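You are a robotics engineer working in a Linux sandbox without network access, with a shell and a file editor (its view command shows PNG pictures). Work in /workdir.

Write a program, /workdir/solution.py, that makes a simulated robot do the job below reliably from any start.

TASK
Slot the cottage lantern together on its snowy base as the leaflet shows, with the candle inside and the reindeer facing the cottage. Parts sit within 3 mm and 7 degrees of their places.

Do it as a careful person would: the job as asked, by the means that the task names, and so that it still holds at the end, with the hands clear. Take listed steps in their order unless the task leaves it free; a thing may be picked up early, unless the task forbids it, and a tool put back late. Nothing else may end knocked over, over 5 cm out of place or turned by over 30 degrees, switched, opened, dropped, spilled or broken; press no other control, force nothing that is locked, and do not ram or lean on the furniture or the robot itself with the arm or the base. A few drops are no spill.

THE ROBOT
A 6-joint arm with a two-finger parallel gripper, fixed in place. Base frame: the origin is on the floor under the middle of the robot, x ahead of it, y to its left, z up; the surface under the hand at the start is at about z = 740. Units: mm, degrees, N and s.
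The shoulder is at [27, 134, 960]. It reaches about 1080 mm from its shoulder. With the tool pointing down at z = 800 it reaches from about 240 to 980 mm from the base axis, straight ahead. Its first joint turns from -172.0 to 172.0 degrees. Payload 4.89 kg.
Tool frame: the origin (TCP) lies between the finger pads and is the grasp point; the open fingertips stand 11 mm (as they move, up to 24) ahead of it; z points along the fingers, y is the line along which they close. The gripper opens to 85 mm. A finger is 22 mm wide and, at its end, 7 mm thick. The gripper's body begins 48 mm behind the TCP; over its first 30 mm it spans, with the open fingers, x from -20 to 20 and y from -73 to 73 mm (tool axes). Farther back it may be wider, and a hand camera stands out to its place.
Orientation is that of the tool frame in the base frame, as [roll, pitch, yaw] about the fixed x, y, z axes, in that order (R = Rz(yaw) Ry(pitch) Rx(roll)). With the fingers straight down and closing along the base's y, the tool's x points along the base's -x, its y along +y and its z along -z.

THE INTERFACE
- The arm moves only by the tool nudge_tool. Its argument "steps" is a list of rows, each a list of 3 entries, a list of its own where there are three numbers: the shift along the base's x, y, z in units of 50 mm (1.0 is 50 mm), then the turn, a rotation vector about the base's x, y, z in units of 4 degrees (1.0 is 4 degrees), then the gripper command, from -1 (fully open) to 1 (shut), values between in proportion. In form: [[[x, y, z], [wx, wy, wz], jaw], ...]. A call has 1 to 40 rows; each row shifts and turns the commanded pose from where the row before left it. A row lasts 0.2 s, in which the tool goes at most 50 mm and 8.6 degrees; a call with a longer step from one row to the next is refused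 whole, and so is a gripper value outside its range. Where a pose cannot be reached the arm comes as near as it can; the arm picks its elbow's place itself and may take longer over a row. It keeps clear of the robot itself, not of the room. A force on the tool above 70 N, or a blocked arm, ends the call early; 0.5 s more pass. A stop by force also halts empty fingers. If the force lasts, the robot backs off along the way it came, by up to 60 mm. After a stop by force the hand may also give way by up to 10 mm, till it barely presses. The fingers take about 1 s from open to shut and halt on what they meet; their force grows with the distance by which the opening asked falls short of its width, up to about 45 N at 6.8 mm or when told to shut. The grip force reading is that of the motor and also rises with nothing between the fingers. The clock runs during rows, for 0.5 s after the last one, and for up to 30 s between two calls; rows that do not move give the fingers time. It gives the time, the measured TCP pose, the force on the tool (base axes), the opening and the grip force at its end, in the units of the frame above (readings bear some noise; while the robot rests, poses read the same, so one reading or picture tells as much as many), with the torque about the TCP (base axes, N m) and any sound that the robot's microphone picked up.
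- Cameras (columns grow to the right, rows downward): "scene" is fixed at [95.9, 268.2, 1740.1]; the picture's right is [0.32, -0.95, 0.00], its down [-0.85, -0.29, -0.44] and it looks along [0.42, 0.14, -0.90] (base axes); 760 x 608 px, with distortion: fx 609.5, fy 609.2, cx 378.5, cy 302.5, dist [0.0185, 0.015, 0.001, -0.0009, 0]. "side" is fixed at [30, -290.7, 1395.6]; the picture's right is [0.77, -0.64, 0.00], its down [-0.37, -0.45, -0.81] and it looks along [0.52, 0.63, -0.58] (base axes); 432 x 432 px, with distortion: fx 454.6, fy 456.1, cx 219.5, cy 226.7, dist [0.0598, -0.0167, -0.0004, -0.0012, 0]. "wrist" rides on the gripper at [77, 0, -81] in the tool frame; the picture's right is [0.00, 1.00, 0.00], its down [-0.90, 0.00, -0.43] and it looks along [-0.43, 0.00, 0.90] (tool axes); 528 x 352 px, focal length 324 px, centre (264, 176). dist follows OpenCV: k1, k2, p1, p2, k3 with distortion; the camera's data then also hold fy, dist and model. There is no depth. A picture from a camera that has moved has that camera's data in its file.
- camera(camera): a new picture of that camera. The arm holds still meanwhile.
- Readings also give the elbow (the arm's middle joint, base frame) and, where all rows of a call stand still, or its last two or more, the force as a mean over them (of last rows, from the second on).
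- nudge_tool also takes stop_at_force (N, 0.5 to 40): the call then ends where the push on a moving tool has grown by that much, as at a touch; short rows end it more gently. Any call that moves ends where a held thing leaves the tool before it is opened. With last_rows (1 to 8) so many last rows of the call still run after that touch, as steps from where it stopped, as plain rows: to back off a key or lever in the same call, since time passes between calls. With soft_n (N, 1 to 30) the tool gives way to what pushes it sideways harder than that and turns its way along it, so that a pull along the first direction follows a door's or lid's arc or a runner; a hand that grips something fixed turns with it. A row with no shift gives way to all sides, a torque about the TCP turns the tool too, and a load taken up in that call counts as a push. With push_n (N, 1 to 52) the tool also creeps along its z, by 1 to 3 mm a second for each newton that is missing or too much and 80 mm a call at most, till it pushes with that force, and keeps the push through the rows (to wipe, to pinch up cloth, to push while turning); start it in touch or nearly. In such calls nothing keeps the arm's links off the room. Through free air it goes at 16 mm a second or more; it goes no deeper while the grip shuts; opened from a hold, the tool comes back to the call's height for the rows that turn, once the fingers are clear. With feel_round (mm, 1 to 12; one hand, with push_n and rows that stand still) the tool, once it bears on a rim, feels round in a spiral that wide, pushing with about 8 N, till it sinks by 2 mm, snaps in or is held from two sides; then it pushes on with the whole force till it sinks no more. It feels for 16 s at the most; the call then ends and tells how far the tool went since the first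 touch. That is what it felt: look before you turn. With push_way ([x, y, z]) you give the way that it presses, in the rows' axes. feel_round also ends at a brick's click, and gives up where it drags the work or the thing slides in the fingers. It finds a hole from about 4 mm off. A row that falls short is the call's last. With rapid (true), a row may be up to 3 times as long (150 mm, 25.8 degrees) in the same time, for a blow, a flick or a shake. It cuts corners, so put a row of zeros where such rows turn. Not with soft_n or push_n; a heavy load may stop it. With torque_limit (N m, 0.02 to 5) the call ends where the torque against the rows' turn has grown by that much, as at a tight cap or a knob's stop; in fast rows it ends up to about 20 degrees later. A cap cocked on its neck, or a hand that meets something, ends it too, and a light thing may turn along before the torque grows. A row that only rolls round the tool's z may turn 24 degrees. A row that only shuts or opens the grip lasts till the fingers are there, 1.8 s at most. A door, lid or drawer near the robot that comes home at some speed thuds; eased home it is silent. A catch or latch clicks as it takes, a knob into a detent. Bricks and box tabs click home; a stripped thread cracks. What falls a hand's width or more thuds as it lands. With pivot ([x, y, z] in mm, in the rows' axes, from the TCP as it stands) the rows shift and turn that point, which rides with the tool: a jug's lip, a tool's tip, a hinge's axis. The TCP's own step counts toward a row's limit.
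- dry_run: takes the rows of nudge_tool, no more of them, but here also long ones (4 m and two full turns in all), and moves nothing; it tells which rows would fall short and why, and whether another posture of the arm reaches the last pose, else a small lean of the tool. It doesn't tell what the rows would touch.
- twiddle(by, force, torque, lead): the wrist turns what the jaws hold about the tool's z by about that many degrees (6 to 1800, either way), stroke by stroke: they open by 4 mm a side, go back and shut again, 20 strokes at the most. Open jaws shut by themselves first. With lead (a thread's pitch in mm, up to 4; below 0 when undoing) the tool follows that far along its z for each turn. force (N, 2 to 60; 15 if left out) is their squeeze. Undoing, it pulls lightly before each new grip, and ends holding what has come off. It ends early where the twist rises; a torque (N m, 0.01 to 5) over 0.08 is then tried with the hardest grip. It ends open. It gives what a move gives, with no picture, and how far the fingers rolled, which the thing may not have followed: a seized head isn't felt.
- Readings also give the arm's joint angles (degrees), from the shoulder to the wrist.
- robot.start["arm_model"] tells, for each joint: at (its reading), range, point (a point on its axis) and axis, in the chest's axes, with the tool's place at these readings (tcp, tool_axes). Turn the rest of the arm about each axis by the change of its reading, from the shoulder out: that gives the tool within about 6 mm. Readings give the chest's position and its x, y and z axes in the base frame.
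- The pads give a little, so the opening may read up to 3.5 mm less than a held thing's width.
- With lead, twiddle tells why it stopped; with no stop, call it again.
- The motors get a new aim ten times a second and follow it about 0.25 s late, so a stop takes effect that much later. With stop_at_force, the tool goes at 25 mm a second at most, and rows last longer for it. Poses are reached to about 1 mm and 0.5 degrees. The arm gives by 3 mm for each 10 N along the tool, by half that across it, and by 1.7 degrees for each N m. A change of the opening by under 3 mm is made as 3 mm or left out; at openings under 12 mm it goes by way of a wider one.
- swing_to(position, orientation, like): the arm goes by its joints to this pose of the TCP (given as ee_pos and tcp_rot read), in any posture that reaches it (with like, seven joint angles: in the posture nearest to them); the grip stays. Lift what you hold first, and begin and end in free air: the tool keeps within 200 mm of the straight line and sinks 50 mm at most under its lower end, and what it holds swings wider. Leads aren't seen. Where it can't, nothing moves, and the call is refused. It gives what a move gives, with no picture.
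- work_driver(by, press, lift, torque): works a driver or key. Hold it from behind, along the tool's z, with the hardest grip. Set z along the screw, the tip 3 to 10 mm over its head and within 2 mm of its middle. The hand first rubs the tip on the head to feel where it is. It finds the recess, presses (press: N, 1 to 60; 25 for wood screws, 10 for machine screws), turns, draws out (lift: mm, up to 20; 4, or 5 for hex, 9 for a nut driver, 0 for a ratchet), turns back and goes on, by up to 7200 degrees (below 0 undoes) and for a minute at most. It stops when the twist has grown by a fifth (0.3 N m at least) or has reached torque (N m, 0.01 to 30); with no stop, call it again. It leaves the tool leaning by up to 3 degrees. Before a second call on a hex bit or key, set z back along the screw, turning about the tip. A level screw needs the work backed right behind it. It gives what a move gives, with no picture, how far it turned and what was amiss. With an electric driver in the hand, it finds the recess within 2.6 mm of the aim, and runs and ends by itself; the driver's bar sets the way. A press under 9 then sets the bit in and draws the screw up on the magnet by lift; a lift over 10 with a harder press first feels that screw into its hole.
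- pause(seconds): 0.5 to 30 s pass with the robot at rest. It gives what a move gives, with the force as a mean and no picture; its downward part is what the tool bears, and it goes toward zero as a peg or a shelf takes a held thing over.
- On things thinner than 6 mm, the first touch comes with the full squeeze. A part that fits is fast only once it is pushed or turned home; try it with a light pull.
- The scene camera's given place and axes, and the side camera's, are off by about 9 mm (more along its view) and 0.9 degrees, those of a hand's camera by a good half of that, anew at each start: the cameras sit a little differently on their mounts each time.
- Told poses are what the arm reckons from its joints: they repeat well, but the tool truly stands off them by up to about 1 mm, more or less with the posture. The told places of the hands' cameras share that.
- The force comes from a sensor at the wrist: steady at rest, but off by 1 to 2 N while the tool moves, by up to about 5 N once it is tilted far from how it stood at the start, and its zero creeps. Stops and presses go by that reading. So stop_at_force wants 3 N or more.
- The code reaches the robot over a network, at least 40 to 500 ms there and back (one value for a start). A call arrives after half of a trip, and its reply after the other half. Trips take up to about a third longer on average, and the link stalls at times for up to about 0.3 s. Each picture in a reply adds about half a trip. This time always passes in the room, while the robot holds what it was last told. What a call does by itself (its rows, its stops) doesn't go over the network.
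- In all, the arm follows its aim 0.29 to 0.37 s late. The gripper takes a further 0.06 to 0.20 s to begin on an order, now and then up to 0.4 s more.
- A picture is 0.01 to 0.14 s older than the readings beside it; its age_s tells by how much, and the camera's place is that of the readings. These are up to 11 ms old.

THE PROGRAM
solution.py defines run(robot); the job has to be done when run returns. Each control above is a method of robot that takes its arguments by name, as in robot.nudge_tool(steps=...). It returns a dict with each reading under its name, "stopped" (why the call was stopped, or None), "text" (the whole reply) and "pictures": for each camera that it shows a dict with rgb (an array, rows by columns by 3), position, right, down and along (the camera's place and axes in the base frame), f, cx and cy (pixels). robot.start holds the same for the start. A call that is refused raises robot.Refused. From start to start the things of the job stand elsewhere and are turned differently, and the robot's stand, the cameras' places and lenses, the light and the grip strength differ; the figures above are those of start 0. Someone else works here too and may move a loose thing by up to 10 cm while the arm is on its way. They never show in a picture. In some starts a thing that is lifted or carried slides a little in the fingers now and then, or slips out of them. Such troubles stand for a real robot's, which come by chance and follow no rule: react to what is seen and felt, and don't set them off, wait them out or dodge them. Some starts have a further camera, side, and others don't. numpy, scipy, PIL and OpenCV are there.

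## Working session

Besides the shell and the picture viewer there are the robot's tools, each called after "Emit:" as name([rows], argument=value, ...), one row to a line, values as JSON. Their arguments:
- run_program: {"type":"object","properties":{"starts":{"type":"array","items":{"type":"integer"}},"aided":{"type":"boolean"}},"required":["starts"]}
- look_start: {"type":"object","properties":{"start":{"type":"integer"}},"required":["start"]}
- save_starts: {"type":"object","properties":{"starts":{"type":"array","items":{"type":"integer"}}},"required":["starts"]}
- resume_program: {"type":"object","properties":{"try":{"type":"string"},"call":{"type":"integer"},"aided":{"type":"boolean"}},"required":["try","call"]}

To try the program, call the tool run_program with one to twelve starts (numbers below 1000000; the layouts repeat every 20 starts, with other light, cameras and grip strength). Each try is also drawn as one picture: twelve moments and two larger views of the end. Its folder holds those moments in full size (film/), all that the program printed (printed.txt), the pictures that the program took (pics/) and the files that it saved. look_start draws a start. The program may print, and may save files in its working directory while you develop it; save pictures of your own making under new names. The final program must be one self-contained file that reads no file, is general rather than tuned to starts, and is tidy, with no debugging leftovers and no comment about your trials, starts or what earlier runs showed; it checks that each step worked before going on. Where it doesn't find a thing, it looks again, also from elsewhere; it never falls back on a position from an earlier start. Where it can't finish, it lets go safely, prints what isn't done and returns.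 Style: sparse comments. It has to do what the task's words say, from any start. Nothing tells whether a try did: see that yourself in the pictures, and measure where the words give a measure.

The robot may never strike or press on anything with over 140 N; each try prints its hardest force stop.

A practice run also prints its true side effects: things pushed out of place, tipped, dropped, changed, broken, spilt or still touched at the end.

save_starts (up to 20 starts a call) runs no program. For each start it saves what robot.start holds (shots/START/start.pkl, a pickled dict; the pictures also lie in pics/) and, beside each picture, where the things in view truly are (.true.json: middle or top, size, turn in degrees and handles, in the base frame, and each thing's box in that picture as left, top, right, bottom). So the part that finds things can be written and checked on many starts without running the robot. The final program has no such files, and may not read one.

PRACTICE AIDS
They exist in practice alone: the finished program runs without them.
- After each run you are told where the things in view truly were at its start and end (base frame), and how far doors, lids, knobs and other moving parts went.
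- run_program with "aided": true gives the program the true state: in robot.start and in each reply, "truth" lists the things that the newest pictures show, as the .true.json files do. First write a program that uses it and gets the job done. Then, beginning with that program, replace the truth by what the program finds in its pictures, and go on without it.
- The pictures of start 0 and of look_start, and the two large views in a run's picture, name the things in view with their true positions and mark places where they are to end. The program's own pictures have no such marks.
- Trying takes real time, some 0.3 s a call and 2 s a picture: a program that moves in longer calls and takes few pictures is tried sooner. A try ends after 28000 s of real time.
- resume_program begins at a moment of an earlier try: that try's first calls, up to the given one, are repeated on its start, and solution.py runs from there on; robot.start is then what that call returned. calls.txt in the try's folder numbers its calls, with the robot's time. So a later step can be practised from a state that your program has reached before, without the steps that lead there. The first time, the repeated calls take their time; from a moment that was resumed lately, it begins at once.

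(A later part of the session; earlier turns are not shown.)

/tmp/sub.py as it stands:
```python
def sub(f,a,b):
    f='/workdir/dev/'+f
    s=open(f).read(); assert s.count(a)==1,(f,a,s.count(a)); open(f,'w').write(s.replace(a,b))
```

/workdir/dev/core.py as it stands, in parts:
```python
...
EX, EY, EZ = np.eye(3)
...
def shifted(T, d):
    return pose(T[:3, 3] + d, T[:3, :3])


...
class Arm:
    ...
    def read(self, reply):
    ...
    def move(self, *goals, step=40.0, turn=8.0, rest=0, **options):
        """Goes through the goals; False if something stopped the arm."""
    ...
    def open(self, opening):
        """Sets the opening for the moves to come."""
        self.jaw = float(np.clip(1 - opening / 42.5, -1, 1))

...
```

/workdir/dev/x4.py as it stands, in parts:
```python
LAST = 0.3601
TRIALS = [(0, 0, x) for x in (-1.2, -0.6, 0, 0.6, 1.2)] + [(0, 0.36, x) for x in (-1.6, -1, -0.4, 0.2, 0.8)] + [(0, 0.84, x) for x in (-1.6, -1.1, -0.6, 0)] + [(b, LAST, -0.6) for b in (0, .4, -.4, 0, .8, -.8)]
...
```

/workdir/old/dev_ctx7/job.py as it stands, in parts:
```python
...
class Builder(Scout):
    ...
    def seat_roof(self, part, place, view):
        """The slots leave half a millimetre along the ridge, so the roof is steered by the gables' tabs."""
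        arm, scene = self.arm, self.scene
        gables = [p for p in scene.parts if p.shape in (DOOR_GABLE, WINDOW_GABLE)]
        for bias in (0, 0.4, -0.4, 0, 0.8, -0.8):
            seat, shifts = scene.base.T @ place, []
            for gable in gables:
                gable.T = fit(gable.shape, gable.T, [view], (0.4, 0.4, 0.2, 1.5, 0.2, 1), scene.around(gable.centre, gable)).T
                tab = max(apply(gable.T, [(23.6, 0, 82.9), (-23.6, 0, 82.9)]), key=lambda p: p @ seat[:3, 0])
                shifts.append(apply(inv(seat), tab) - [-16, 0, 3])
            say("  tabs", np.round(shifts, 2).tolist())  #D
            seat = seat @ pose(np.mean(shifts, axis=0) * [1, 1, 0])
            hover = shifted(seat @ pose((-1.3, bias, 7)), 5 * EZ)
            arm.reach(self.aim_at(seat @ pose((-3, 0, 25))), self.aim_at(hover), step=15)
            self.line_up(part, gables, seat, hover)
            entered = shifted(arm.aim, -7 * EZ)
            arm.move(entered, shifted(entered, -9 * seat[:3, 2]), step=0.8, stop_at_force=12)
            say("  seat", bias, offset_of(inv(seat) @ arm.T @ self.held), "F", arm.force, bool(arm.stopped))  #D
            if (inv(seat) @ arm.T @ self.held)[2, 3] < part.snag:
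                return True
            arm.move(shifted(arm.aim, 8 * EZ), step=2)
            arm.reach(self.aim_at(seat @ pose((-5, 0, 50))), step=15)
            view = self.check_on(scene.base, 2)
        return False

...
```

```bash
cd /workdir; cat dev/job.py; cat dev/x4.py; cat dev/build.sh
```

```text
# ---------------------------------------------------------------- looking

LEVEL = (20, 20, 5, 0.1, 0.1, 5)
SIDES = [((-65, 48), (0, 55), (65, 48)), ((-100, 60), (-25, 45), (40, 70)), ((-40, 70), (25, 45), (100, 60))]


def looking(at, distance, azimuth, elevation):
    h, el = heading(azimuth), np.radians(elevation)
    z, x = np.cos(el) * h - np.sin(el) * EZ, np.cross(EZ, h)
    return pose(at - distance * z, np.array([x, np.cross(z, x), z]).T)


class Scout:
    """Takes the hand round the table and keeps the scene up to date. held: the load's pose in the tool frame."""

    def __init__(self, robot):
        self.robot, self.arm = robot, Arm(robot)
        self.scene = Scene(self.arm.kin)
        self.mount = np.eye(4)
        self.lens = inv(self.arm.T) @ place_of(robot.start["pictures"]["wrist"])
        self.pictures, self.surveys, self.calibrated = 1, 0, False
        self.load = self.held = None

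    def look(self):
        reply = self.robot.camera(camera="wrist")
        picture = reply["pictures"]["wrist"]
        self.pictures += 1
        self.lens = self.lens @ twist(offset_of(inv(self.arm.T @ self.lens) @ place_of(picture)) / self.pictures)
        view = View(picture, self.lens, self.arm.width, self.mount)
        record(self, reply, view)  #D
        return view

    def raised(self, tool, extra=0):
        """The pose lifted till the hand and its load pass over all the parts, and drawn into reach."""
        P = hand_shape(40).points
        if self.load:
            P = np.vstack([P, apply(self.held, self.load.shape.points)])
        tool = shifted(tool, EZ * max(0, self.scene.tallest(self.load) + 22 + extra - apply(tool, P)[:, 2].min()))
        while np.hypot(*tool[:2, 3]) > 600 and not self.arm.kin.reaches(tool):
            tool = shifted(tool, -15 * heading(bearing(tool[:3, 3])))
        return tool

    def go(self, goal):
        """Up, across and down."""
        bodies = [hand_shape(round(max(self.arm.width, 42.5 * (1 - self.arm.jaw))))]
        bodies += [self.load.shape.moved(self.held)] if self.load else []
        for extra in (0, 25, 70, 160):
            legs = [self.raised(T, extra) for T in (self.arm.aim, goal)]
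            if all(self.scene.room(b, T, self.load) > 12 for T in self.arm.path(legs[0], legs[1:], 40, 20) for b in bodies):
                break
        if self.arm.meets_itself(*legs, goal) or not self.arm.reach(*legs, goal):
            say("short", offset_of(goal)[:3], offset_of(inv(goal) @ self.arm.T), self.arm.q, self.arm.stopped)  #D
            self.scene.missed.append(goal)
            raise Trouble("the arm didn't get through")

    def watch(self, at, distance, wishes):
        """A picture from the first of these (azimuth, elevation) that is free, or None."""
        for azimuth, elevation in wishes:
            tool = looking(at, distance, azimuth, elevation) @ inv(self.lens)
            if self.scene.ease(tool) > 4 and self.scene.room(hand_shape(85), tool) > 20:
                self.arm.open(85)
                with contextlib.suppress(Trouble):
                    self.go(tool)
                    return self.look()

    def watch_round(self, at, distance, sides):
        """Pictures from these sides (turn from the arm's own, elevation), or from near them."""
        out = bearing(at)
        views = [self.watch(at, distance, [(out + k * turn, el - d) for k in (1, 0.5) for d in (0, 12, 22)]) for turn, el in sides]
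        return [view for view in views if view]

    def watch_part(self, part, earlier):
        """A picture from where most of the part shows, away from the earlier ones."""
        def merit(wish):
            cam = looking(part.centre, 230, *wish)
            fresh = all(cam[:3, 2] @ view.cam[:3, 2] < 0.9 for view in earlier)
            return self.scene.shows(part, cam[:3, 3]) * (fresh + 0.1) * (1 - abs(wrap(wish[0] - out)) / 500)

        out = bearing(part.centre)
        wishes = itertools.product(out + np.arange(-180, 180, 20), (45, 65))
        return self.watch(part.centre, 230, sorted(wishes, key=merit, reverse=True))

    def survey(self):
        """Pictures of the whole table, each time from other places."""
        turn = (0, 10, -10)[self.surveys % 3]
        self.surveys += 1
        views = [self.watch(radius * heading(a + turn) + self.scene.table * EZ, 470, [(a + turn, el - d) for d in (0, 8, 16)])
                 for radius, el, azimuths in ((470, 80, (-12, 20, 52)), (760, 66, (52, 30, 8, -14))) for a in azimuths]
        return [view for view in views if view]

    def find_base(self, views):
        scene, base = self.scene, self.scene.base

        def built(T):
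            return [(p.shape, T @ inv(base.T) @ p.T) for p in scene.parts if p.placed]

        poses = [T @ S for T in self.scene.top.scan(BASE, 16, views, range(0, 180, 3), 12) for S in (np.eye(4), HALF_TURN)]
        rough = [fit(BASE, T, views, LEVEL, built(T), (8, 5, 4)) for T in poses + ([] if base.T is None else [base.T])]
        for guess in sorted(rough, key=lambda m: -m.worth)[:4]:
            say("base guess", offset_of(guess.T), round(guess.worth, 1))  #D
            close = self.watch_round(guess.T[:3, 3], 280, [(0, 65)])
            for S in (np.eye(4), HALF_TURN) if close else ():
                match = locate(BASE, guess.T @ S, close, (14, 14, 8, 0, 0, 4), LEVEL, built(guess.T @ S))
                say("  close", round(match.share, 2), match.count)  #D
                if match.share > 0.78 and match.count > 80:
                    return scene.shift(base, match.T)
        raise Trouble("the base wasn't found")

    def calibrate(self):
        base = self.scene.base
        views = self.watch_round(base.T[:3, 3], 230, ((0, 52), (-90, 64), (-45, 90), (45, 90), (90, 64)))
        pairs = [(locate(BASE, base.T, [view], (10, 10, 10, 0, 0, 3), [20] * 6), view) for view in views]
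        say("cal", [round(m.share, 2) for m, _ in pairs])  #D
        if len(pairs) < 3 or min(match.share for match, _ in pairs) < 0.7:
            raise Trouble("the base didn't show well from all sides")
        base.T = calibrate(*zip(*pairs), self.mount)
        self.scene.table = self.scene.top.z = base.T[2, 3] - 16
        self.calibrated = True
        say("mount", offset_of(self.mount), "base", offset_of(base.T))  #D

    def find_board(self, board, views):
        """The plates in its racks tell which board it is and which way round it lies."""
        racked = [p for p in self.scene.parts if p.rack and p.rack[0] is board and not p.placed]

        def shares(T):
            return [fit(p.shape, T @ pose(p.rack[1]), views, (1, 1, 0.2, 0.3, 0.3, 0.5), [(BOARD, T)]).share for p in racked]

        for guess in self.scene.top.scan(BOARD, 15, views, range(0, 180, 2), 16) if racked else ():
            T = fit(BOARD, guess, views, (20, 20, 0.2, 0.1, 0.1, 5), (), (8, 5, 3, 2)).T
            for S in (T, T @ HALF_TURN):
                say("  rack", board.name, offset_of(S)[[0, 1, 5]], [round(s, 2) for s in shares(S)])  #D
                if np.median(shares(S)) > 0.6:
                    board.T = S
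                    for part in racked:
                        part.T = S @ pose(part.rack[1])
                    return
        if board.T is None:
            raise Trouble("the %s wasn't found" % board.name)

    def take_stock(self):
        """Surveys the table and finds whatever isn't known or has moved."""
        scene, views = self.scene, self.survey()

        def gone(thing):
            return thing.T is None or fit(thing.shape, thing.T, views, [1] * 6, scene.around(thing.centre, thing)).share < 0.5

        self.scene.top = Table(views, scene.table)
        if gone(scene.leaflet):
            poses = self.scene.top.scan(LEAFLET, 0, views, range(-180, 0, 2), 8)
            scene.leaflet.T = max((fit(LEAFLET, T, views, LEVEL, (), (8, 5, 4)) for T in poses), key=lambda m: m.worth).T
        self.find_base(views)
        if not self.calibrated:
            self.calibrate()
        for board in filter(gone, scene.boards):
            self.find_board(board, views)
        for part in scene.parts:
            if not part.rack and not part.placed and gone(part):
                part.T = None
        for spot in self.scene.top.spots(views, [scene.boards, [scene.base]], scene.known()):
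            missing = [p for p in scene.parts if p.T is None]
            if missing and all(p.T is None or np.linalg.norm(p.centre - spot) > 30 for p in scene.parts):
                self.identify(missing, spot, self.watch_round(spot, 270, SIDES[(self.surveys - 1) % 3]))

    def identify(self, parts, spot, views):
        """Notes which of the parts, if any, rests at the spot."""
        scene = self.scene
        matches = [find_at(p.shape, spot, views, scene.around(spot), functools.partial(scene.gap, p)) for p in parts]
        match, part = max(zip(matches, parts), key=lambda o: o[0].worth)
        say("  spot", spot, *["%s %.2f/%d" % (p.name, m.share, m.count) for m, p in zip(matches, parts)])  #D
        if match.share > 0.68 and match.worth > 4.2:
            part.T = match.T
            say("  found", part.name, offset_of(part.T), round(tilt_of(part.T)), err(part))  #D

    def search(self, part):
        """Looks for a part round the place where it was last, also up on the cottage, then all over the table."""
        scene = self.scene
        if part.T is not None:
            site, part.T = np.r_[part.centre[:2], scene.table + 8], None
            views = self.watch_round(site, 300, SIDES[(self.surveys - 1) % 3])
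            spots = self.scene.top.spots(views, [scene.boards, [scene.base]], scene.known()) if views else []
            for spot in [p for p in spots if np.linalg.norm(p - site) < 130][:3] + [site + h * EZ for h in (0, 45, 85)]:
                if part.T is None:
                    self.identify([part], spot, views)
        if part.T is None:
            self.take_stock()
        if part.T is None:
            raise Trouble("it wasn't found")

    def track(self, host, view, span):
        """Renews the pose of the base or of a board; False if it plainly isn't there."""
        others = self.scene.around(host.centre, host)
        match = locate(host.shape, host.T, [view], (span, span, 0, 0, 0, span / 2), (5, 5, 0.3, 0.05, 0.05, 3), others)
        say("  " + host.name, round(match.share, 2), match.count, offset_of(inv(host.T) @ match.T))  #D
        if match.share > 0.6 and match.count > 30:
            self.scene.shift(host, match.T)
        return match.share > 0.6 or match.count <= 30

    def sight(self, part):
        """Close pictures in which the part's pose is refined, two of a fallen one; None if it isn't there."""
        scene, views, seen = self.scene, [], False
        spans = (8, 8, 4, 10, 10, 0) if part.is_roof else (8, 8, 8, 0, 0, 0) if part.shape is CANDLE else (8, 8, 4, 0, 0, 4)
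        for _ in range(2):
            view = self.watch_part(part, views)
            if not view:
                break
            views.append(view)
            if np.linalg.norm(part.centre - scene.base.centre) < 130:
                self.track(scene.base, view, 3)
            match = locate(part.shape, part.T, views, spans, part.slack(), scene.around(part.centre, part))
            say("  sight", round(match.share, 2), match.count, offset_of(inv(part.T) @ match.T))  #D
            if match.share > 0.6 and match.count > 30:
                part.T, seen = match.T, True
                if part.T[2, 2] > 0.995 or scene.at_home(part, part.T):
                    break
        return views if seen else None


# ---------------------------------------------------------------- building

ASIDES = [(0, 0.8), (0, -0.8), (1.5, 0), (-1.5, 0), (0, 1.6), (0, -1.6), (1.5, 0.8), (-1.5, -0.8), (3, 0), (-3, 0)]
PATIENCE = 8


class Builder(Scout):
    grip = origin = None

    def aim_at(self, T):
        return T @ inv(self.held)

    def pick(self, part, start, grip, views):
        arm, scene = self.arm, self.scene
        part.T, tool = start, start @ grip.G
        way, others = grip.way(tool), scene.around(part.centre, part)
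        clear = (apply(start, part.shape.points) @ way).max() + 8 - (apply(tool, hand_shape(grip.width).points) @ way).min()
        clear = max(clear, 55 * grip.pinch)
        arm.open(grip.opening)
        self.go(shifted(tool, clear * way))
        near = self.look()
        seen = locate(part.shape, start, views + [near], (2, 2, 0, 0, 0, 0), part.slack(), others).T
        say("  alone", round(fit(part.shape, seen, [near], part.slack(), others).share, 2))  #D
        if fit(part.shape, seen, [near], part.slack(), others).share < 0.4:
            raise Trouble("it isn't where it was")
        part.T = seen
        say("  near", offset_of(inv(start) @ part.T), "tilt", round(tilt_of(tool)), "grip", grip.width, grip.pinch, offset_of(grip.G)[:3])  #D
        tool = part.T @ grip.G
        down = arm.move(shifted(tool, (clear - 5) * way), shifted(tool, 4 * grip.pinch * way), step=5, rest=1, stop_at_force=8)
        if down and grip.pinch:
            arm.move(shifted(tool, -2.2 * EZ), step=0.6, stop_at_force=4)
            say("  pinch", bool(arm.stopped), arm.force, (arm.T - tool)[:3, 3], (arm.aim - tool)[:3, 3])  #D
            down = (arm.T - tool)[2, 3] < 1.5
        shut = grip.width - 4.5 if grip.pinch else 0
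        if not down or abs(arm.grip(shut) - grip.width + 0.4) > 2.5:
            say("  missed", down, arm.width, offset_of(inv(tool) @ arm.T))  #D
            for other in part.spares if grip.pinch else ():
                other.cost += 5 * (other.width == grip.width) + 5 * (other is grip)
            arm.grip(grip.opening)
            arm.move(shifted(tool, clear * way), step=10)
            raise Trouble("the fingers didn't get hold of it")
        say("  grip", arm.width, "force", arm.force, "err", offset_of(inv(tool) @ arm.T))  #D
        self.held = twist(offset_of(inv(arm.T) @ part.T @ grip.G) * [1, 0, 1, 0, 1, 0]) @ inv(grip.G)
        self.load, self.grip, self.origin, arm.least = part, grip, part.T, max(arm.width - 2.5, shut + 1)
        out = shifted(arm.aim, scene.way_out(part, grip))
        say("  out", (out - arm.aim)[:3, 3])  #D
        if not arm.move(out, shifted(out, 50 * EZ), step=8):
            raise Trouble("it is stuck")

    def release(self):
        arm, self.load = self.arm, None
        arm.least = None
        arm.move(shifted(arm.aim, EZ * max(0, (arm.T - arm.aim)[2, 3] - 0.5)))
        arm.grip(self.grip.opening)
        arm.move(shifted(arm.aim, 50 * self.grip.way(arm.aim)), step=10)

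    def track_load(self, view):
        """Follows the load as it slides or turns between the pads. Held by its faces, a plate shows too little."""
        part = self.load
        part.T = view.tool @ self.held
        if self.grip.width > 10:
            shape, others = part.shape.moved(self.held), self.scene.around(part.centre, part)
            sigma = (6, 0.4, 6, 0.5, 8, 0.5)
            near = fit(shape, view.tool, [view], sigma, others)
            far = locate(shape, view.tool, [view], (4, 0, 4, 0, 60, 0) if self.grip.pinch else (14, 0, 14, 0, 8, 0), sigma, others)
            match = far if far.share > near.share + 0.1 else near
            say("  load", round(near.share, 2), round(far.share, 2), match.count, offset_of(inv(view.tool) @ match.T))  #D
            if match.share > 0.55:
                part.T = match.T @ self.held
                self.held = inv(view.tool) @ part.T

    def check_on(self, host, span):
        """A picture that renews the poses of the load and of what it is to go into."""
        view = self.look()
        self.track_load(view)
        if not self.track(host, view, span):
            raise Trouble("the %s isn't where it was" % host.name)
        return view

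    def put(self, part, host, place):
        """Brings the load to a place on the base or on a board, and lets go; False if it doesn't go in."""
        depth, snag = (part.depth, part.snag) if host is self.scene.base else (TAB, 8.5)
        roof = part.is_roof and host is self.scene.base
        T = host.T @ place @ pose((-15, 0, 70)) if roof else shifted(host.T @ place, (depth + 35) * EZ)
        self.go(self.raised(self.aim_at(T)))
        view = self.check_on(host, 6)
        if not (self.seat_roof(part, place, view) if roof else self.seat(part, host, place, depth, snag)):
            return False
        part.T = host.T @ place
        self.release()
        return True

    def seat(self, part, host, place, depth, snag):
        """Lowers the part by touch. The highest stop tells how far it has slid in the fingers."""
        arm = self.arm
        across = (host.T @ place)[:3, 2 if part.is_roof else 1]

        def tool(height, aside=(0, 0)):
            return self.aim_at(shifted(host.T @ place, np.array([*aside, height]) @ [np.cross(across, EZ), across, EZ]))

        def height():
            return (arm.T - tool(0))[2, 3]

        arm.reach(tool(depth + 35), step=20)
        if not arm.move(tool(depth + 10), step=3, stop_at_force=5):
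            arm.move(shifted(arm.aim, (depth + 4) * EZ), step=5)
        self.check_on(host, 2)
        highest, short = depth, depth < 20
        for aside in [(0, 0)] + [(0, 4), (0, 0)] * short + ASIDES:
            arm.reach(tool(height(), aside), step=10)
            e0 = offset_of(inv(host.T @ place) @ arm.T @ self.held)  #D
            if short or arm.move(tool(8, aside), step=2.5, stop_at_force=8):
                arm.move(tool(-4, aside), step=1.2, stop_at_force=6 if self.grip.pinch else 12)
            say("  seat", aside, e0, "->", offset_of(inv(host.T @ place) @ arm.T @ self.held), "F", arm.force, bool(arm.stopped))  #D
            highest = max(highest, height())
            if height() < snag + highest - depth:
                return True
            arm.move(shifted(arm.aim, (depth + 6) * EZ), step=6)
            if self.grip.pinch:
                self.check_on(host, 2)
        return False

    def seat_roof(self, part, place, view):
        """The slots leave half a millimetre along the ridge, so the roof is steered by the gables' tabs."""
        arm, scene = self.arm, self.scene
        marks = [p for p in scene.parts if p.placed and (p.is_roof or p.shape in (DOOR_GABLE, WINDOW_GABLE))]
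        for bias, slope, x7 in TRIALS:
            seat = scene.base.T @ place
            for mark in marks:
                spans, sigma = ((1, 2, 0, 0, 0, 0), (1, 2, 1, 0.5, 0.5, 1)) if mark.is_roof else ((0, 0, 0, 2, 0, 0), (0.4, 0.4, 0.2, 1.5, 0.2, 1))
                mark.T = locate(mark.shape, scene.base.T @ mark.place, [view], spans, sigma, scene.around(mark.centre, mark)).T
            tabs = [max(apply(inv(seat) @ gable.T, [(23.6, 0, 82.9), (-23.6, 0, 82.9)]), key=lambda p: p[0]) for gable in marks[:2]]
            say("  tabs", np.round(tabs, 2).tolist())  #D
            seat = seat @ pose((np.mean(tabs, axis=0) + 16 * EX) * [1, 1, 0])
            hover = np.array([x7 - 4 * slope, bias, 11])
            arm.reach(self.aim_at(seat @ pose((-3, 0, 25))), self.aim_at(seat @ pose(hover)), step=15)
            miss = self.line_up(part, marks, seat, hover)
            top = arm.aim
            entered = shifted(arm.aim, seat[:3, :3] @ ([5.7 * slope, 0, -5.7] - miss * [1, 0, 1]))
            arm.move(entered, shifted(entered, -9 * seat[:3, 2]), step=0.8, stop_at_force=12)
            say("  seat", bias, offset_of(inv(seat) @ arm.T @ self.held), "F", arm.force, bool(arm.stopped), 'TRIAL', slope, x7)  #D
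            if (inv(seat) @ arm.T @ self.held)[2, 3] < part.snag:
                if slope == LAST: return True
                arm.move(shifted(arm.aim, 10 * seat[:3, 2]), step=2)
            arm.move(shifted(arm.aim, 8 * EZ), step=2)
            arm.reach(self.aim_at(seat @ pose((-5, 0, 50))), step=15)
            view = self.check_on(scene.base, 2)
        return False

    def line_up(self, roof, marks, seat, hover):
        """Brings the roof's slots over the tabs; the last tenths come from rolling the hand, which is finer."""
        arm, slots, roll = self.arm, np.array([-16, 0, -4]), 0
        house = Shape(*(s.moved(inv(seat) @ mark.T) for mark in marks for s in mark.shape.solids))
        others = [(p.shape, p.T) for p in self.scene.parts if p.placed and p not in marks]
        for _ in range(7):
            view = self.look()
            self.track_load(view)
            seen = fit(house, seat, [view], (0.3, 1, 0.3, 0.05, 0.05, 0.05), others + [(roof.shape, roof.T)])
            miss = apply(inv(seen.T) @ roof.T, slots) - slots - hover
            say("  miss", round(seen.share, 2), seen.count, np.round(miss, 2).tolist(), roll)  #D
            near = abs(miss[0]) < 1.5 and abs(miss[2]) < 2
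            if near and abs(miss[1]) < 0.22:
                return miss
            lever = inv(self.held)[2, 3] + 4
            turn, shift = -np.degrees(miss[1] / lever), np.zeros(3)
            if not near or abs(roll + turn) > 1.3:
                turn, shift = -roll, -seat[:3, :3] @ (miss - [0, np.radians(roll) * lever, 0])
            roll += turn
            arm.move(pose(arm.aim[:3, 3] + shift, rot(seat[:3, 0] * turn) @ arm.aim[:3, :3]), rest=1)
        return np.zeros(3)

    def set_down(self, *wished):
        """Leaves the load in a rack or on a free spot, as upright as the grip allows, or else where it came from."""
        arm, scene, part = self.arm, self.scene, self.load
        arm.move(self.raised(arm.aim))
        self.track_load(self.look())
        for poses, slotted in itertools.chain(wished, scene.rests(part)):
            rest = scene.easiest(poses, Grip(inv(self.held), self.grip.width, pinch=self.grip.pinch), part)[0]
            say("  rest", len(poses), slotted, rest is not None and (offset_of(rest), round(tilt_of(rest @ inv(self.held)))))  #D
            if rest is not None and not slotted:
                break
            board = rest is not None and min(scene.boards, key=lambda b: np.linalg.norm((b.T - rest)[:3, 3]))
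            if board and self.put(part, board, inv(board.T) @ rest):
                return
        rest = self.origin if rest is None else rest
        self.go(self.aim_at(shifted(rest, 35 * EZ)))
        self.track_load(self.look())
        arm.reach(self.aim_at(shifted(rest, 30 * EZ)))
        if arm.move(self.aim_at(shifted(rest, 5 * EZ)), step=2, stop_at_force=4):
            arm.move(self.aim_at(shifted(rest, -6 * EZ)), step=0.7, stop_at_force=4)
        say("  down", offset_of(inv(rest) @ arm.T @ self.held), arm.force, bool(arm.stopped))  #D
        part.T = shifted(rest, -EZ)
        self.release()

    def advance(self, part, views):
        """Puts the part in its place or, if no grip allows that, where it can be gripped better."""
        scene, base = self.scene, self.scene.base
        plan = scene.last_move(part)
        if plan:
            start, grip, place = plan
            place = inv(base.T) @ place
            self.pick(part, start, grip, views)
            if not self.put(part, base, place):
                raise Trouble("it didn't go in")
            return
        detour = scene.detour(part, list(scene.rests(part)))
        if not detour:
            return self.nudge(part)
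        (start, grip, rest), slotted = detour
        self.pick(part, start, grip, views)
        self.set_down(([rest], slotted))

    def nudge(self, part, length=45):
        """Pushes a part out of a corner."""
        arm = self.arm
        tool, way = self.scene.stroke(part, length)
        arm.open(0)
        self.go(shifted(tool, 60 * EZ))
        if arm.move(tool, step=4, stop_at_force=5) or (arm.T - tool)[2, 3] < 2:
            arm.move(shifted(arm.aim, (length + 6) * way), step=3, stop_at_force=6)
        say("  nudge", way, round(tilt_of(tool)), (arm.T - tool)[:3, 3], bool(arm.stopped))  #D
        part.T = shifted(part.T, way * (way @ (arm.T - tool)[:3, 3] - 6))
        arm.move(shifted(arm.aim, -4 * way), shifted(arm.aim, 60 * EZ - 4 * way), step=10)

    def recover(self, part):
        """After a step that failed: frees the hand and renews what may have changed."""
        arm = self.arm
        if self.load and arm.least:
            self.set_down()
            self.take_stock()
        elif self.load:
            part.T, self.load = arm.T @ self.held, None
            arm.move(self.raised(arm.aim))
            self.search(part)

    def install(self, part):
        trouble, troubles = None, 0
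        part.placed = False
        for _ in range(2 * PATIENCE):
            try:
                if self.load:
                    self.recover(part)
                elif trouble and troubles % 3 == 0:
                    self.take_stock()
                trouble = None
                views = part.T is not None and self.sight(part)
                if not views:
                    self.search(part)
                elif self.scene.at_home(part, part.T):
                    part.T, part.placed = self.scene.base.T @ part.place, True
                    return
                else:
                    self.advance(part, views)
            except Trouble as error:
                trouble, troubles = error, troubles + 1
                print("%s: %s" % (part.name, trouble))
                say("TROUBLE", part.name, trouble)  #D
                if troubles == PATIENCE:
                    break
        raise Trouble("the %s isn't in its place" % part.name)

    def disturbed(self):
        """The parts that plainly aren't in their places any more."""
        scene, found = self.scene, []
        views = self.watch_round(scene.base.T[:3, 3] + 35 * EZ, 260, ((-80, 50), (0, 45), (80, 50)))
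        for part in scene.parts if views and self.track(scene.base, views[-1], 3) else ():
            match = fit(part.shape, part.T, views, part.slack(), scene.around(part.centre, part))
            say("  final", part.name, round(match.share, 2), match.count, offset_of(inv(scene.base.T @ part.place) @ match.T)[:3])  #D
            if match.count > 100 and (match.share < (0.65 if part.is_roof else 0.33) or not scene.at_home(part, match.T)):
                found.append(part)
        return found

    def build(self):
        self.arm.move(shifted(self.arm.aim, EZ * max(0, 1070 - self.arm.aim[2, 3])))
        for tries_left in (2, 1, 0):
            try:
                self.take_stock()
                break
            except Trouble:
                if not tries_left:
                    raise
        for part in self.scene.parts:
            say("\n" + part.name)  #D
            self.install(part)
        for part in self.disturbed():
            self.install(part)

    def retire(self):
        """Puts down what is still held and takes the hand clear."""
        try:
            if self.load and self.arm.least:
                self.set_down()
        except Trouble:
            self.arm.least = None
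            self.arm.grip(85)
        self.load = None
        self.arm.move(self.raised(self.arm.aim, 60))


def run(robot):
    builder = Builder(robot)
    try:
        builder.build()
    except (Trouble, robot.Refused) as trouble:
        print("Stopped: %s. Not in place: %s." % (trouble, ", ".join(p.name for p in builder.scene.parts if not p.placed)))
    finally:  #D
        finish(builder)  #D
    builder.retire()

LAST = 0.3601
TRIALS = [(0, 0, x) for x in (-1.2, -0.6, 0, 0.6, 1.2)] + [(0, 0.36, x) for x in (-1.6, -1, -0.4, 0.2, 0.8)] + [(0, 0.84, x) for x in (-1.6, -1.1, -0.6, 0)] + [(b, LAST, -0.6) for b in (0, .4, -.4, 0, .8, -.8)]
_install = Builder.install
def install(self, part):
    if self.scene.parts.index(part) < 7: _install(self, part)
Builder.install = install
Builder.disturbed = lambda self: []
cd /workdir/dev
cat core.py shapes.py vision.py finding.py parts.py scene.py job.py > ../solution.py
if [ "$1" = final ]; then grep -v '#D$' ../solution.py > /tmp/s.py; mv /tmp/s.py ../solution.py; else cat dbg.py $1 >> ../solution.py; fi
python3 -m py_compile ../solution.py && wc -l ../solution.py
```

```bash
cd /workdir/dev; cat /tmp/sub.py; python3 - <<'E'
exec(open('/tmp/sub.py').read())
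sub('job.py','''        for bias, slope, x7 in TRIALS:
            seat = scene.base.T @ place
            for mark in marks:
                spans, sigma = ((1, 2, 0, 0, 0, 0), (1, 2, 1, 0.5, 0.5, 1)) if mark.is_roof else ((0, 0, 0, 2, 0, 0), (0.4, 0.4, 0.2, 1.5, 0.2, 1))
                mark.T''','''        for bias in (0, 0.4, -0.4, 0, 0.8, -0.8):
            seat = scene.base.T @ place
            for mark in marks:
                spans = (1, 2, 0, 0, 0, 0) if mark.is_roof else (0, 0, 0, 2, 0, 0)
                sigma = (1, 2, 1, 0.5, 0.5, 1) if mark.is_roof else (0.4, 0.4, 0.2, 1.5, 0.2, 1)
                mark.T''')
sub('job.py','np.array([x7 - 4 * slope, bias, 11])','np.array([-4.1, bias, 11])')
sub('job.py','''            top = arm.aim
            entered = shifted(arm.aim, seat[:3, :3] @ ([5.7 * slope, 0, -5.7] - miss * [1, 0, 1]))
''','''            entered = shifted(arm.aim, -7.45 * EZ - seat[:3, :3] @ (miss * [1, 0, 1]))
''')
sub('job.py',''', bool(arm.stopped), 'TRIAL', slope, x7)  #D''',''', bool(arm.stopped))  #D''')
sub('job.py','''                if slope == LAST: return True
                arm.move(shifted(arm.aim, 10 * seat[:3, 2]), step=2)
''','''                return True
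''')
E
cat core.py shapes.py
```

```text
def sub(f,a,b):
    f='/workdir/dev/'+f
    s=open(f).read(); assert s.count(a)==1,(f,a,s.count(a)); open(f,'w').write(s.replace(a,b))
import contextlib
import copy
import functools
import itertools

import numpy as np
import cv2
from scipy import ndimage, optimize
from scipy.spatial.transform import Rotation

EX, EY, EZ = np.eye(3)
DOWN = np.diag([-1.0, 1.0, -1.0])


# ---------------------------------------------------------------- geometry

def unit(v):
    v = np.asarray(v, float)
    return v / np.linalg.norm(v, axis=-1, keepdims=True)


def rot(w):
    """Rotation matrix of a rotation vector in degrees."""
    return cv2.Rodrigues(np.radians(np.asarray(w, float)))[0]


def rotvec(R):
    return np.degrees(Rotation.from_matrix(R[:3, :3]).as_rotvec())


def pose(p=(0, 0, 0), R=np.eye(3)):
    T = np.eye(4)
    T[:3, :3], T[:3, 3] = R, p
    return T


def inv(T):
    return pose(-T[:3, :3].T @ T[:3, 3], T[:3, :3].T)


def apply(T, P):
    return np.asarray(P, float) @ T[:3, :3].T + T[:3, 3]


def shifted(T, d):
    return pose(T[:3, 3] + d, T[:3, :3])


def twist(x):
    return pose(x[:3], rot(x[3:6]))


def offset_of(T):
    return np.r_[T[:3, 3], rotvec(T)]


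def heading(a):
    return np.array([np.cos(np.radians(a)), np.sin(np.radians(a)), 0.0])


def bearing(p):
    return np.degrees(np.arctan2(p[1], p[0]))


def yaw_of(T):
    return bearing(T[:3, 0])


def tilt_of(T):
    return np.degrees(np.arccos(min(abs(T[2, 2]), 1)))


def wrap(a):
    return (a + 180.0) % 360.0 - 180.0


def swing_of(z, start=-EZ):
    """Shortest rotation vector from start to the direction z."""
    axis = np.cross(start, z)
    s = np.linalg.norm(axis)
    return axis / max(s, 1e-9) * np.degrees(np.arctan2(s, start @ z))


# ---------------------------------------------------------------- the arm

class Kinematics:
    def __init__(self, start):
        m = start["arm_model"]
        self.joints = [i for i, a in enumerate(m["axis"]) if np.linalg.norm(a) > 0.5]
        chest = pose(start["chest position"], np.array(start["chest axes"], float).T)
        self.zero = np.array(m["at"], float)[self.joints]
        self.range = np.array(m["range"], float)[self.joints]
        self.points = apply(chest, np.array(m["point"], float)[self.joints])
        self.axes = unit(np.array(m["axis"], float)[self.joints]) @ chest[:3, :3].T
        self.tool = chest @ pose(m["tcp"], np.array(m["tool_axes"], float).T)

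    def forward(self, q):
        T, points, axes = np.eye(4), [], []
        for p, a, d in zip(self.points, self.axes, q - self.zero):
            points.append(apply(T, p))
            axes.append(T[:3, :3] @ a)
            R = rot(a * d)
            T = T @ pose(p - R @ p, R)
        return T @ self.tool, np.array(points), np.array(axes)

    def solve(self, goal):
        """Joint angles for a tool pose in the elbow-up posture, or None."""
        q = self.zero.copy()
        q[0] += wrap(bearing(goal[:3, 3] - self.points[0]) - bearing(self.tool[:3, 3] - self.points[0]))
        q[5] += wrap(q[0] - self.zero[0] - spin_of(goal) + spin_of(self.tool))
        for _ in range(40):
            T, points, axes = self.forward(q)
            e = np.r_[goal[:3, 3] - T[:3, 3], 4 * rotvec(goal[:3, :3] @ T[:3, :3].T)]
            if np.abs(e).max() < 0.3:
                q[5] = wrap(q[5])
                return q
            J = np.r_[np.radians(np.cross(axes, T[:3, 3] - points)).T, 4 * axes.T]
            step = np.linalg.solve(J.T @ J + 0.02 * np.eye(6), J.T @ e)
            q = q + step * min(1.0, 20.0 / np.abs(step).max())
            q[2] = max(q[2], 3.0)
        return None

    def reaches(self, goal):
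        q = self.solve(goal)
        return q is not None and q[2] > 14

    def margin(self, q):
        """Degrees by which a posture stays inside the limits and off the singular ones."""
        return min((q - self.range[:, 0]).min() - 4, (self.range[:, 1] - q).min() - 4, q[2] - 18, q[4] - 25, 155 - q[4])


def spin_of(T):
    return yaw_of(rot(-swing_of(T[:3, 2])) @ T[:3, :3] @ DOWN)


class Trouble(Exception):
    """A step didn't work."""


def nearest_on(poses, T):
    """Where the aim rests after a stop: on its path, unless the hand is far from that."""
    between = [pose(a[:3, 3] + k * (b - a)[:3, 3], b[:3, :3]) for a, b in zip(poses, poses[1:]) for k in np.arange(0, 1.1, 0.1)]
    best = min(between, key=lambda S: np.linalg.norm((S - T)[:3, 3]))
    return best if np.abs(offset_of(inv(best) @ T)).max() < 1.5 else T.copy()


class Arm:
    """least: while something is held, the opening below which it is gone."""

    def __init__(self, robot):
        self.robot = robot
        self.kin = Kinematics(robot.start)
        self.jaw, self.least = -1.0, None
        self.read(robot.start)
        self.aim = self.T.copy()

    def read(self, reply):
        self.reply = reply
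        R = Rotation.from_euler("xyz", reply["tcp_rot"], degrees=True).as_matrix()
        self.T = pose(reply["ee_pos"], R)
        self.q = np.array(reply["joint angles"], float)[self.kin.joints]
        self.force = np.array(reply["force"], float)
        self.width = float(reply["width"])
        self.stopped = reply["stopped"]
        if self.least and (self.width < self.least or "left the tool" in (self.stopped or "")):
            self.least, self.aim = None, self.T.copy()
            raise Trouble("it slipped out of the fingers")

    def path(self, start, goals, step, turn):
        """Poses along straight legs; the hand spins the way that its last joint allows."""
        poses, q = [start], self.q
        for goal in goals:
            T = poses[-1]
            spin = wrap(spin_of(goal) - spin_of(T))
            end = self.kin.solve(goal) if abs(spin) > 3 else None
            if end is not None:
                needed = (end[0] - q[0]) - (end[5] - q[5])
                spin += 360 * round((needed - spin) / 360)
                q = end
            s0, s1 = swing_of(T[:3, 2]), swing_of(goal[:3, 2])
            shift = goal[:3, 3] - T[:3, 3]
            n = int(np.ceil(max(1, np.linalg.norm(shift) / step, (abs(spin) + np.linalg.norm(s1 - s0)) / turn)))
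            poses += [pose(T[:3, 3] + k * shift, rot(s0 + k * (s1 - s0)) @ rot(EZ * (spin_of(T) + k * spin)) @ DOWN)
                      for k in np.arange(1, n + 1) / n]
        return poses

    def rows(self, poses):
        return [[((b - a)[:3, 3] / 50).tolist(), (rotvec(b @ inv(a)) / 4).tolist(), self.jaw] for a, b in zip(poses, poses[1:])]

    def meets_itself(self, *goals):
        return "robot's body" in self.robot.dry_run(steps=self.rows(self.path(self.aim, goals, 100, 25))[:40])["text"]

    def move(self, *goals, step=40.0, turn=8.0, rest=0, **options):
        """Goes through the goals; False if something stopped the arm."""
        poses = self.path(self.aim, goals, step, turn) + [goals[-1]] * rest
        rows = self.rows(poses)
        for i in range(0, len(rows), 40):
            self.read(self.robot.nudge_tool(steps=rows[i:i + 40], **options))
            if self.stopped:
                self.aim = nearest_on(poses[i:i + 41], self.T)
                return False
        self.aim = goals[-1].copy()
        return True

    def reach(self, *goals, **options):
        """A move in free air that also takes out the drift between the aim and the hand."""
        goal = goals[-1]
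        for legs in (goals, [goal], [goal]):
            if not self.move(*legs, rest=1, **options):
                return False
            shift, turn = self.T[:3, 3] - goal[:3, 3], rotvec(self.T @ inv(goal))
            if np.abs(shift).max() < 0.8 and np.abs(turn).max() < 0.45:
                return True
            self.aim = self.T.copy()
        return np.abs(shift).max() < 2.5

    def open(self, opening):
        """Sets the opening for the moves to come."""
        self.jaw = float(np.clip(1 - opening / 42.5, -1, 1))

    def grip(self, opening):
        self.open(opening)
        self.read(self.robot.nudge_tool(steps=[[[0, 0, 0], [0, 0, 0], self.jaw]]))
        return self.width


# ---------------------------------------------------------------- shapes

def box(x, y, w, h):
    return [(x - w / 2, y - h / 2), (x + w / 2, y - h / 2), (x + w / 2, y + h / 2), (x - w / 2, y + h / 2)]


def arc(x, y, r, a=0, b=345, step=15):
    return [tuple(np.array([x, y]) + r * heading(t)[:2]) for t in np.arange(a, b + 1, step)]


def divided(loop, n):
    loop = np.array(loop, float)
    return np.array([a + (b - a) * k / n for a, b in zip(loop, np.roll(loop, -1, 0)) for k in range(n)])


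def mirrored(half):
    return half + [(-x, y) for x, y in half[::-1] if x != 0]


def panes(y, size):
    d = size / 2 + 1
    return [box(i * d, y + j * d, size, size) for i in (-1, 1) for j in (-1, 1)]


class Solid:
    """A prism: an outline and its holes in the frame's xy plane, drawn from z = lo to hi."""

    def __init__(self, loops, lo, hi, frame=np.eye(4), spacing=2.5, cell=0.25):
        self.lo, self.hi, self.frame, self.cell, self.spacing = lo, hi, frame, cell, spacing
        self.loops = [np.array(loop, float) for loop in loops]
        for i, loop in enumerate(self.loops):
            if (cv2.contourArea(loop.astype(np.float32), True) > 0) != (i == 0):
                self.loops[i] = loop[::-1]
        self.low, self.high = np.r_[self.loops[0].min(0), lo], np.r_[self.loops[0].max(0), hi]
        self.corner = self.low[:2] - 12
        mask = np.zeros(np.ceil((self.high[:2] + 12 - self.corner) / cell).astype(int)[::-1], np.uint8)
        cv2.fillPoly(mask, [np.round((l - self.corner) / cell * 16).astype(np.int32) for l in self.loops], 1, shift=4)
        inside, outside = (cv2.distanceTransform(m, cv2.DIST_L2, 5) for m in (mask, 1 - mask))
        self.field = (outside - np.maximum(inside - 1, 0)) * cell

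    def distance(self, Q):
        """Signed distance of points given in the solid's frame."""
        at = (Q[..., :2] - self.corner) / self.cell
        held = np.clip(at, 0, np.array(self.field.shape[::-1]) - 1)
        i = (held + 0.5).astype(int)
        flat = self.field[i[..., 1], i[..., 0]] + np.abs(at - held).max(-1) * self.cell
        return np.maximum(flat, np.maximum(self.lo - Q[..., 2], Q[..., 2] - self.hi))

    def hides(self, eye, Q):
        ray = Q - eye
        ray[np.abs(ray) < 1e-6] = 1e-6
        a, b = (self.low - eye) / ray, (self.high - eye) / ray
        t0, t1 = np.maximum(np.minimum(a, b).max(1), 0), np.minimum(np.maximum(a, b).min(1), 1)
        hit = t1 > t0
        if hit.any():
            t = t0[hit, None] + (t1 - t0)[hit, None] * np.linspace(0, 1, 40)
            hit[hit] = (self.distance(eye + t[..., None] * ray[hit, None]) < -0.3).any(1)
        return hit

    def corners(self):
        return apply(self.frame, [(x, y, z) for x, y in self.loops[0] for z in (self.lo, self.hi)])

    def moved(self, T):
        solid = copy.copy(self)
        solid.frame = T @ self.frame
        return solid

    def edges(self):
        """Points on the edges, as rows: place, direction, both faces' normals, rounded or not."""
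        out = []
        for loop in self.loops:
            loop = np.c_[loop, np.zeros(len(loop))]
            sides = np.roll(loop, -1, 0) - loop
            normals = np.cross(unit(sides), EZ)
            for i, (p, side, n) in enumerate(zip(loop, sides, normals)):
                length = np.linalg.norm(side)
                count = max(1, round(length / self.spacing)) if length > 1.4 else 0
                for k in range(count):
                    for z, up in ((self.lo, -EZ), (self.hi, EZ)):
                        out.append(np.r_[p + side * (k + 0.5) / count + z * EZ, side / length, n, up, 0])
                count = max(2, round((self.hi - self.lo) / self.spacing)) if n @ normals[i - 1] < 0.9999 else 0
                for k in range(count):
                    z = self.lo + (self.hi - self.lo) * (k + 0.5) / count
                    out.append(np.r_[p + z * EZ, EZ, n, normals[i - 1], n @ normals[i - 1] > 0.85])
        return moved_edges(np.array(out), self.frame)


def moved_edges(e, T):
    return np.c_[apply(T, e[:, :3]), (e[:, 3:12].reshape(-1, 3, 3) @ T[:3, :3].T).reshape(-1, 9), e[:, 12]]


def unhidden(eye, P, things):
    """Which of the points none of the things hides from the eye."""
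    ok = np.ones(len(P), bool)
    for shape, T in things:
        for solid in shape.solids:
            if ok.any():
                back = inv(T @ solid.frame)
                ok[ok] = ~solid.hides(apply(back, eye), apply(back, P[ok]))
    return ok


class Shape:
    def __init__(self, *solids, plain=(), edges=None):
        """Plain solids take up room, but their edges are not looked for."""
        self.solids, self.bulk = solids, solids + tuple(plain)
        self.edges = np.vstack([s.edges() for s in solids]) if edges is None else edges
        self.points = np.vstack([s.edges() for s in self.bulk])[:, :3]
        self.middle = (self.points.min(0) + self.points.max(0)) / 2
        self.radius = np.linalg.norm(self.points - self.middle, axis=1).max()

    def shown(self, eye):
        """The edge points that can be seen from this place in the shape's frame."""
        e = self.edges
        ray = unit(eye - e[:, :3])
        a, b = (ray * e[:, 6:9]).sum(1) > 0, (ray * e[:, 9:12]).sum(1) > 0
        e = e[np.where(e[:, 12] > 0, a != b, a | b) & (np.abs((ray * e[:, 3:6]).sum(1)) < 0.985)]
        return e[unhidden(eye, e[:, :3], [(self, np.eye(4))])]

    def moved(self, T):
        shape = copy.copy(self)
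        shape.solids, shape.bulk = ([s.moved(T) for s in solids] for solids in (self.solids, self.bulk))
        shape.edges, shape.points, shape.middle = moved_edges(self.edges, T), apply(T, self.points), apply(T, self.middle)
        return shape

    def distance(self, T, P):
        return np.min([s.distance(apply(inv(T @ s.frame), P)) for s in self.bulk], axis=0)


def turned(profile, step):
    """The edges of a round body with this (radius, z) profile; they show only on its outline."""
    P = np.array([(r, 0, z) for r, z in profile], float)
    sides = np.diff(P, axis=0)
    normals, out = np.cross(EY, unit(sides)), []
    for i, (p, side, n) in enumerate(zip(P, sides, normals)):
        if i and p[0] > 10:
            out.append(np.r_[p, EY, n, normals[i - 1]])
        count = round(abs(side[2]) / 1.5 - 0.3)
        for k in range(count):
            out.append(np.r_[p + side * (k + 0.5) / count, unit(side), rot(EZ * step / 2) @ n, rot(-EZ * step / 2) @ n])
    out = np.reshape(out, (-1, 4, 3))
    return np.array([np.r_[(e @ rot(EZ * a).T).ravel(), 1] for a in np.arange(0, 360, step) for e in out])


# Plates: x along the plate, z up from the shoulder that stands on the base.
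UPRIGHT = pose(R=rot(EX * 90))
TAB = 11.0
PITCH = 40.0
RIDGE = 93.6


def plate(loops, tab=0):
    parts = [Solid(loops, -2, 2, UPRIGHT, spacing=1.8)]
    if tab:
        half = [(tab / 2 - 1.2, -TAB), (tab / 2, 1.2 - TAB), (tab / 2, 0)]
        parts.append(Solid([mirrored(half)], -2, 2, UPRIGHT))
    return Shape(*parts)


GABLE = mirrored([(50, 0), (50, 51.6), (41.8, 58.5), (40.3, 56), (40.3, 30), (35.7, 30), (35.7, 56),
                  (34.2, 58.8), (34.2, 64.9), (24.5, 73), (28.2, 77.5), (28.1, 79.2), (19.2, 86.6),
                  (17.5, 86.5), (13.8, 82), (0, RIDGE)])
STAR = [tuple(np.array([0, 66]) + (7.5, 3.5)[k % 2] * heading(90 + 36 * k)[:2]) for k in range(10)]
BOUGHS = [(28, 0), (28, 6), (16, 30), (23, 30), (11, 55), (17, 55)]
PICKETS = [(x + dx, y) for x in (20, 10, 0, -10, -20)
           for dx, y in ((3.5, 20), (3.5, 24), (0, 29.3), (-3.5, 24), (-3.5, 20))][1:-1]
DEER = [(-20, 0), (20, 0), (20, 4.2), (17.2, 4.2), (15.6, 23.9), (17, 27.5), (16.4, 30.9), (21.4, 35.2),
        (20.2, 37.6), (14.2, 33.5), (8.4, 35.1), (-7.4, 35.2), (-11.6, 48.9), (-8.4, 55.9), (-1.3, 62.3),
        (-2.6, 64.2), (-5.4, 63.1), (-6.7, 66.6), (-8.9, 66.2), (-8.3, 60.4), (-10.7, 58.3), (-15.2, 63.2),
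        (-17, 61.8), (-12.5, 55), (-14.6, 50.2), (-24, 46.8), (-26.1, 44.5), (-26.1, 42.1), (-24.1, 40),
        (-17.8, 40.4), (-14.6, 29), (-14.3, 23.1), (-15.2, 4.2), (-20, 4.2)]

DOOR_GABLE = plate([GABLE, [(-12, 5), (12, 5)] + arc(0, 35, 12, 0, 180), STAR], 40)
WINDOW_GABLE = plate([GABLE, arc(0, 68, 6, 0, 340, 20)] + panes(36, 11), 40)
WALL = plate([mirrored([(29.7, 30), (29.7, 2.5), (28.2, 0)][::-1]
                       + [(34.3, 30), (34.3, 2.5), (35.8, 0), (42, 0), (42, 58.6)])] + panes(31.5, 10))
TABBED_FIR = plate([mirrored(BOUGHS + [(7.6, 76), (3.8, 76), (2.3, 73.5), (2.3, 42)])], 24)
POINTED_FIR = plate([mirrored([(2.3, 42), (2.3, 2.5), (3.8, 0)] + BOUGHS + [(0, 92)])])
REINDEER = plate([DEER, [(-10.4, 4.2), (12.7, 4.2), (11, 21), (-9.7, 21.2)]], 24)
FENCE = plate([[(-23.5, 0), (23.5, 0)] + PICKETS] + [box(x, 11.2, 3, 10) for x in (-15, -5, 5, 15)], 24)

# Roofs: origin in the middle of the top face, x toward the scalloped eave.
SHEET = [[(-40, 48), (-40, -48)] + [p for y in range(-42, 43, 12) for p in arc(34, y, 6, -90, 60, 30)] + [(34, 48)],
         box(-16, 32, 15, 5), box(-16, -32, 15, 5)]
CHIMNEY_ROOF = Shape(Solid(SHEET, -4, 0), Solid([[(11, 0), (-15, 31), (-28.8, 19.4), (-12.5, 0)]], -9, 9, UPRIGHT))
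DORMER_ROOF = Shape(Solid(SHEET, -4, 0), Solid([[(17, 0), (1, 19), (-21, 0)]], -12, 12, UPRIGHT))

# The candle's origin is under its foot; those of the base and the boards are in the middle of their tops.
WAX = [(0, 0), (17, 0), (18, 1), (18, 33), (17, 34), (0, 34)]
FLAME = [(1.5, 34), (3.6, 38), (4.2, 41), (3.1, 46), (0.6, 52)]
CANDLE = Shape(Solid([arc(0, 0, 17.6, 0, 350, 10)], 0.4, 33.6),
               plain=[Solid([arc(0, 0, 18)], 0, 34), Solid([arc(0, 0, 3, 0, 300, 60)], 34, 52)],
               edges=np.vstack([turned(WAX, 6), turned(FLAME, 10)]))
SLOTS = {"door": (-32, -14, 40.6), "window": (-32, 50, 40.6), "fir": (67, 28, 24.6),
         "deer": (62, -38, 24.6), "left": (-70, -56, 24.6), "right": (4, -56, 24.6)}
HOUSE = np.array([-32.0, 18.0, 0.0])
RIM = [p for k, (x, y) in enumerate(((92, 62), (-92, 62), (-92, -62), (92, -62)))
       for p in arc(x, y, 10, 90 * k, 90 * k + 90, 22.5)]
BASE = Shape(Solid([RIM, arc(*HOUSE[:2], 18.7, 0, 350, 10)] + [box(x, y, n, 4.6) for x, y, n in SLOTS.values()],
                   -12, 0, spacing=3), plain=[Solid([RIM], -16, -12, spacing=12, cell=1)])
BASE.edges = BASE.edges[BASE.edges[:, 2] == 0]
STAND = Solid([divided([(0, 0), (193, 0), (140, 265), (130, 265)], 6)], -210, 210, pose(R=rot(EZ * 90)) @ UPRIGHT, 15, 2)
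LEAFLET = Shape(Solid([box(0, 148.5, 420, 297)], -2, 0, pose(R=rot(EX * 63)), spacing=10, cell=2), plain=[STAND])


def board_shape(*slots):
    outline = divided(box(0, 0, 270, 220), 4)
    shape = Shape(Solid([outline] + [box(x, y, n, 4.6) for x, y, n in slots], -15, 0, spacing=5, cell=0.5))
    shape.slots = slots
    return shape


BOARD = board_shape()
WALL_BOARD = board_shape((65, 82, 41), (-65, 82, 41), (65, 30, 85), (-65, 30, 85))
GARDEN_BOARD = board_shape((-88, 70, 25), (0, 70, 57), (87.5, 70, 25), (-50, 0, 25), (50, 0, 25))


def linkage(opening):
    """The angle of the fingers' links, and how far their tips stand ahead of the TCP."""
    a = np.arccos((opening / 2 - 5.5) / 57.5) - np.arctan2(44, 37)
    return a, 37 * np.sin(a) + 44 * np.cos(a) - 33


@functools.lru_cache(None)
def hand_shape(opening):
    """The gripper with its linkage, palm, wrist and camera, in the tool frame."""
    w, (a, tip) = opening / 2, linkage(opening)
    knee = np.array([30.6 + 31.7 * np.cos(a - 0.12), -83.6 + 31.7 * np.sin(a - 0.12)])
    pad = [(w, tip), (w + 7.5, tip), (w + 7.5, tip - 38), (w, tip - 38)]
    back = [(w + 7, tip - 1), (w + 11, tip - 1), (w + 14, tip - 8), (w + 17, tip - 40), (w + 33, tip - 48),
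            knee + (7, 0), knee + (0, -10), (20, -85), (8, -78), (w + 2, tip - 46), (w + 7, tip - 38)]
    link = [(w + 2, tip - 41), (w + 13, tip - 39), (24, -72), (8, -80)]
    solids = []
    for side in (1, -1):
        frame = pose(R=np.array([EY * side, EZ, EX * side]).T)
        solids += [Solid([outline], -half, half, frame, 4, 0.5) for outline, half in ((pad, 11), (back, 12), (link, 19))]
    body = [Solid([arc(0, 0, r, 0, 345)], lo, hi, spacing=10, cell=2) for r, lo, hi in ((40, -150, -66), (55, -290, -150))]
    lens = Solid([[(30, -92), (62, -88), (101, -67), (113, -92), (75, -118), (30, -112)]], -26, 26, UPRIGHT, 6, 1)
    return Shape(*solids, plain=body + [lens])
```

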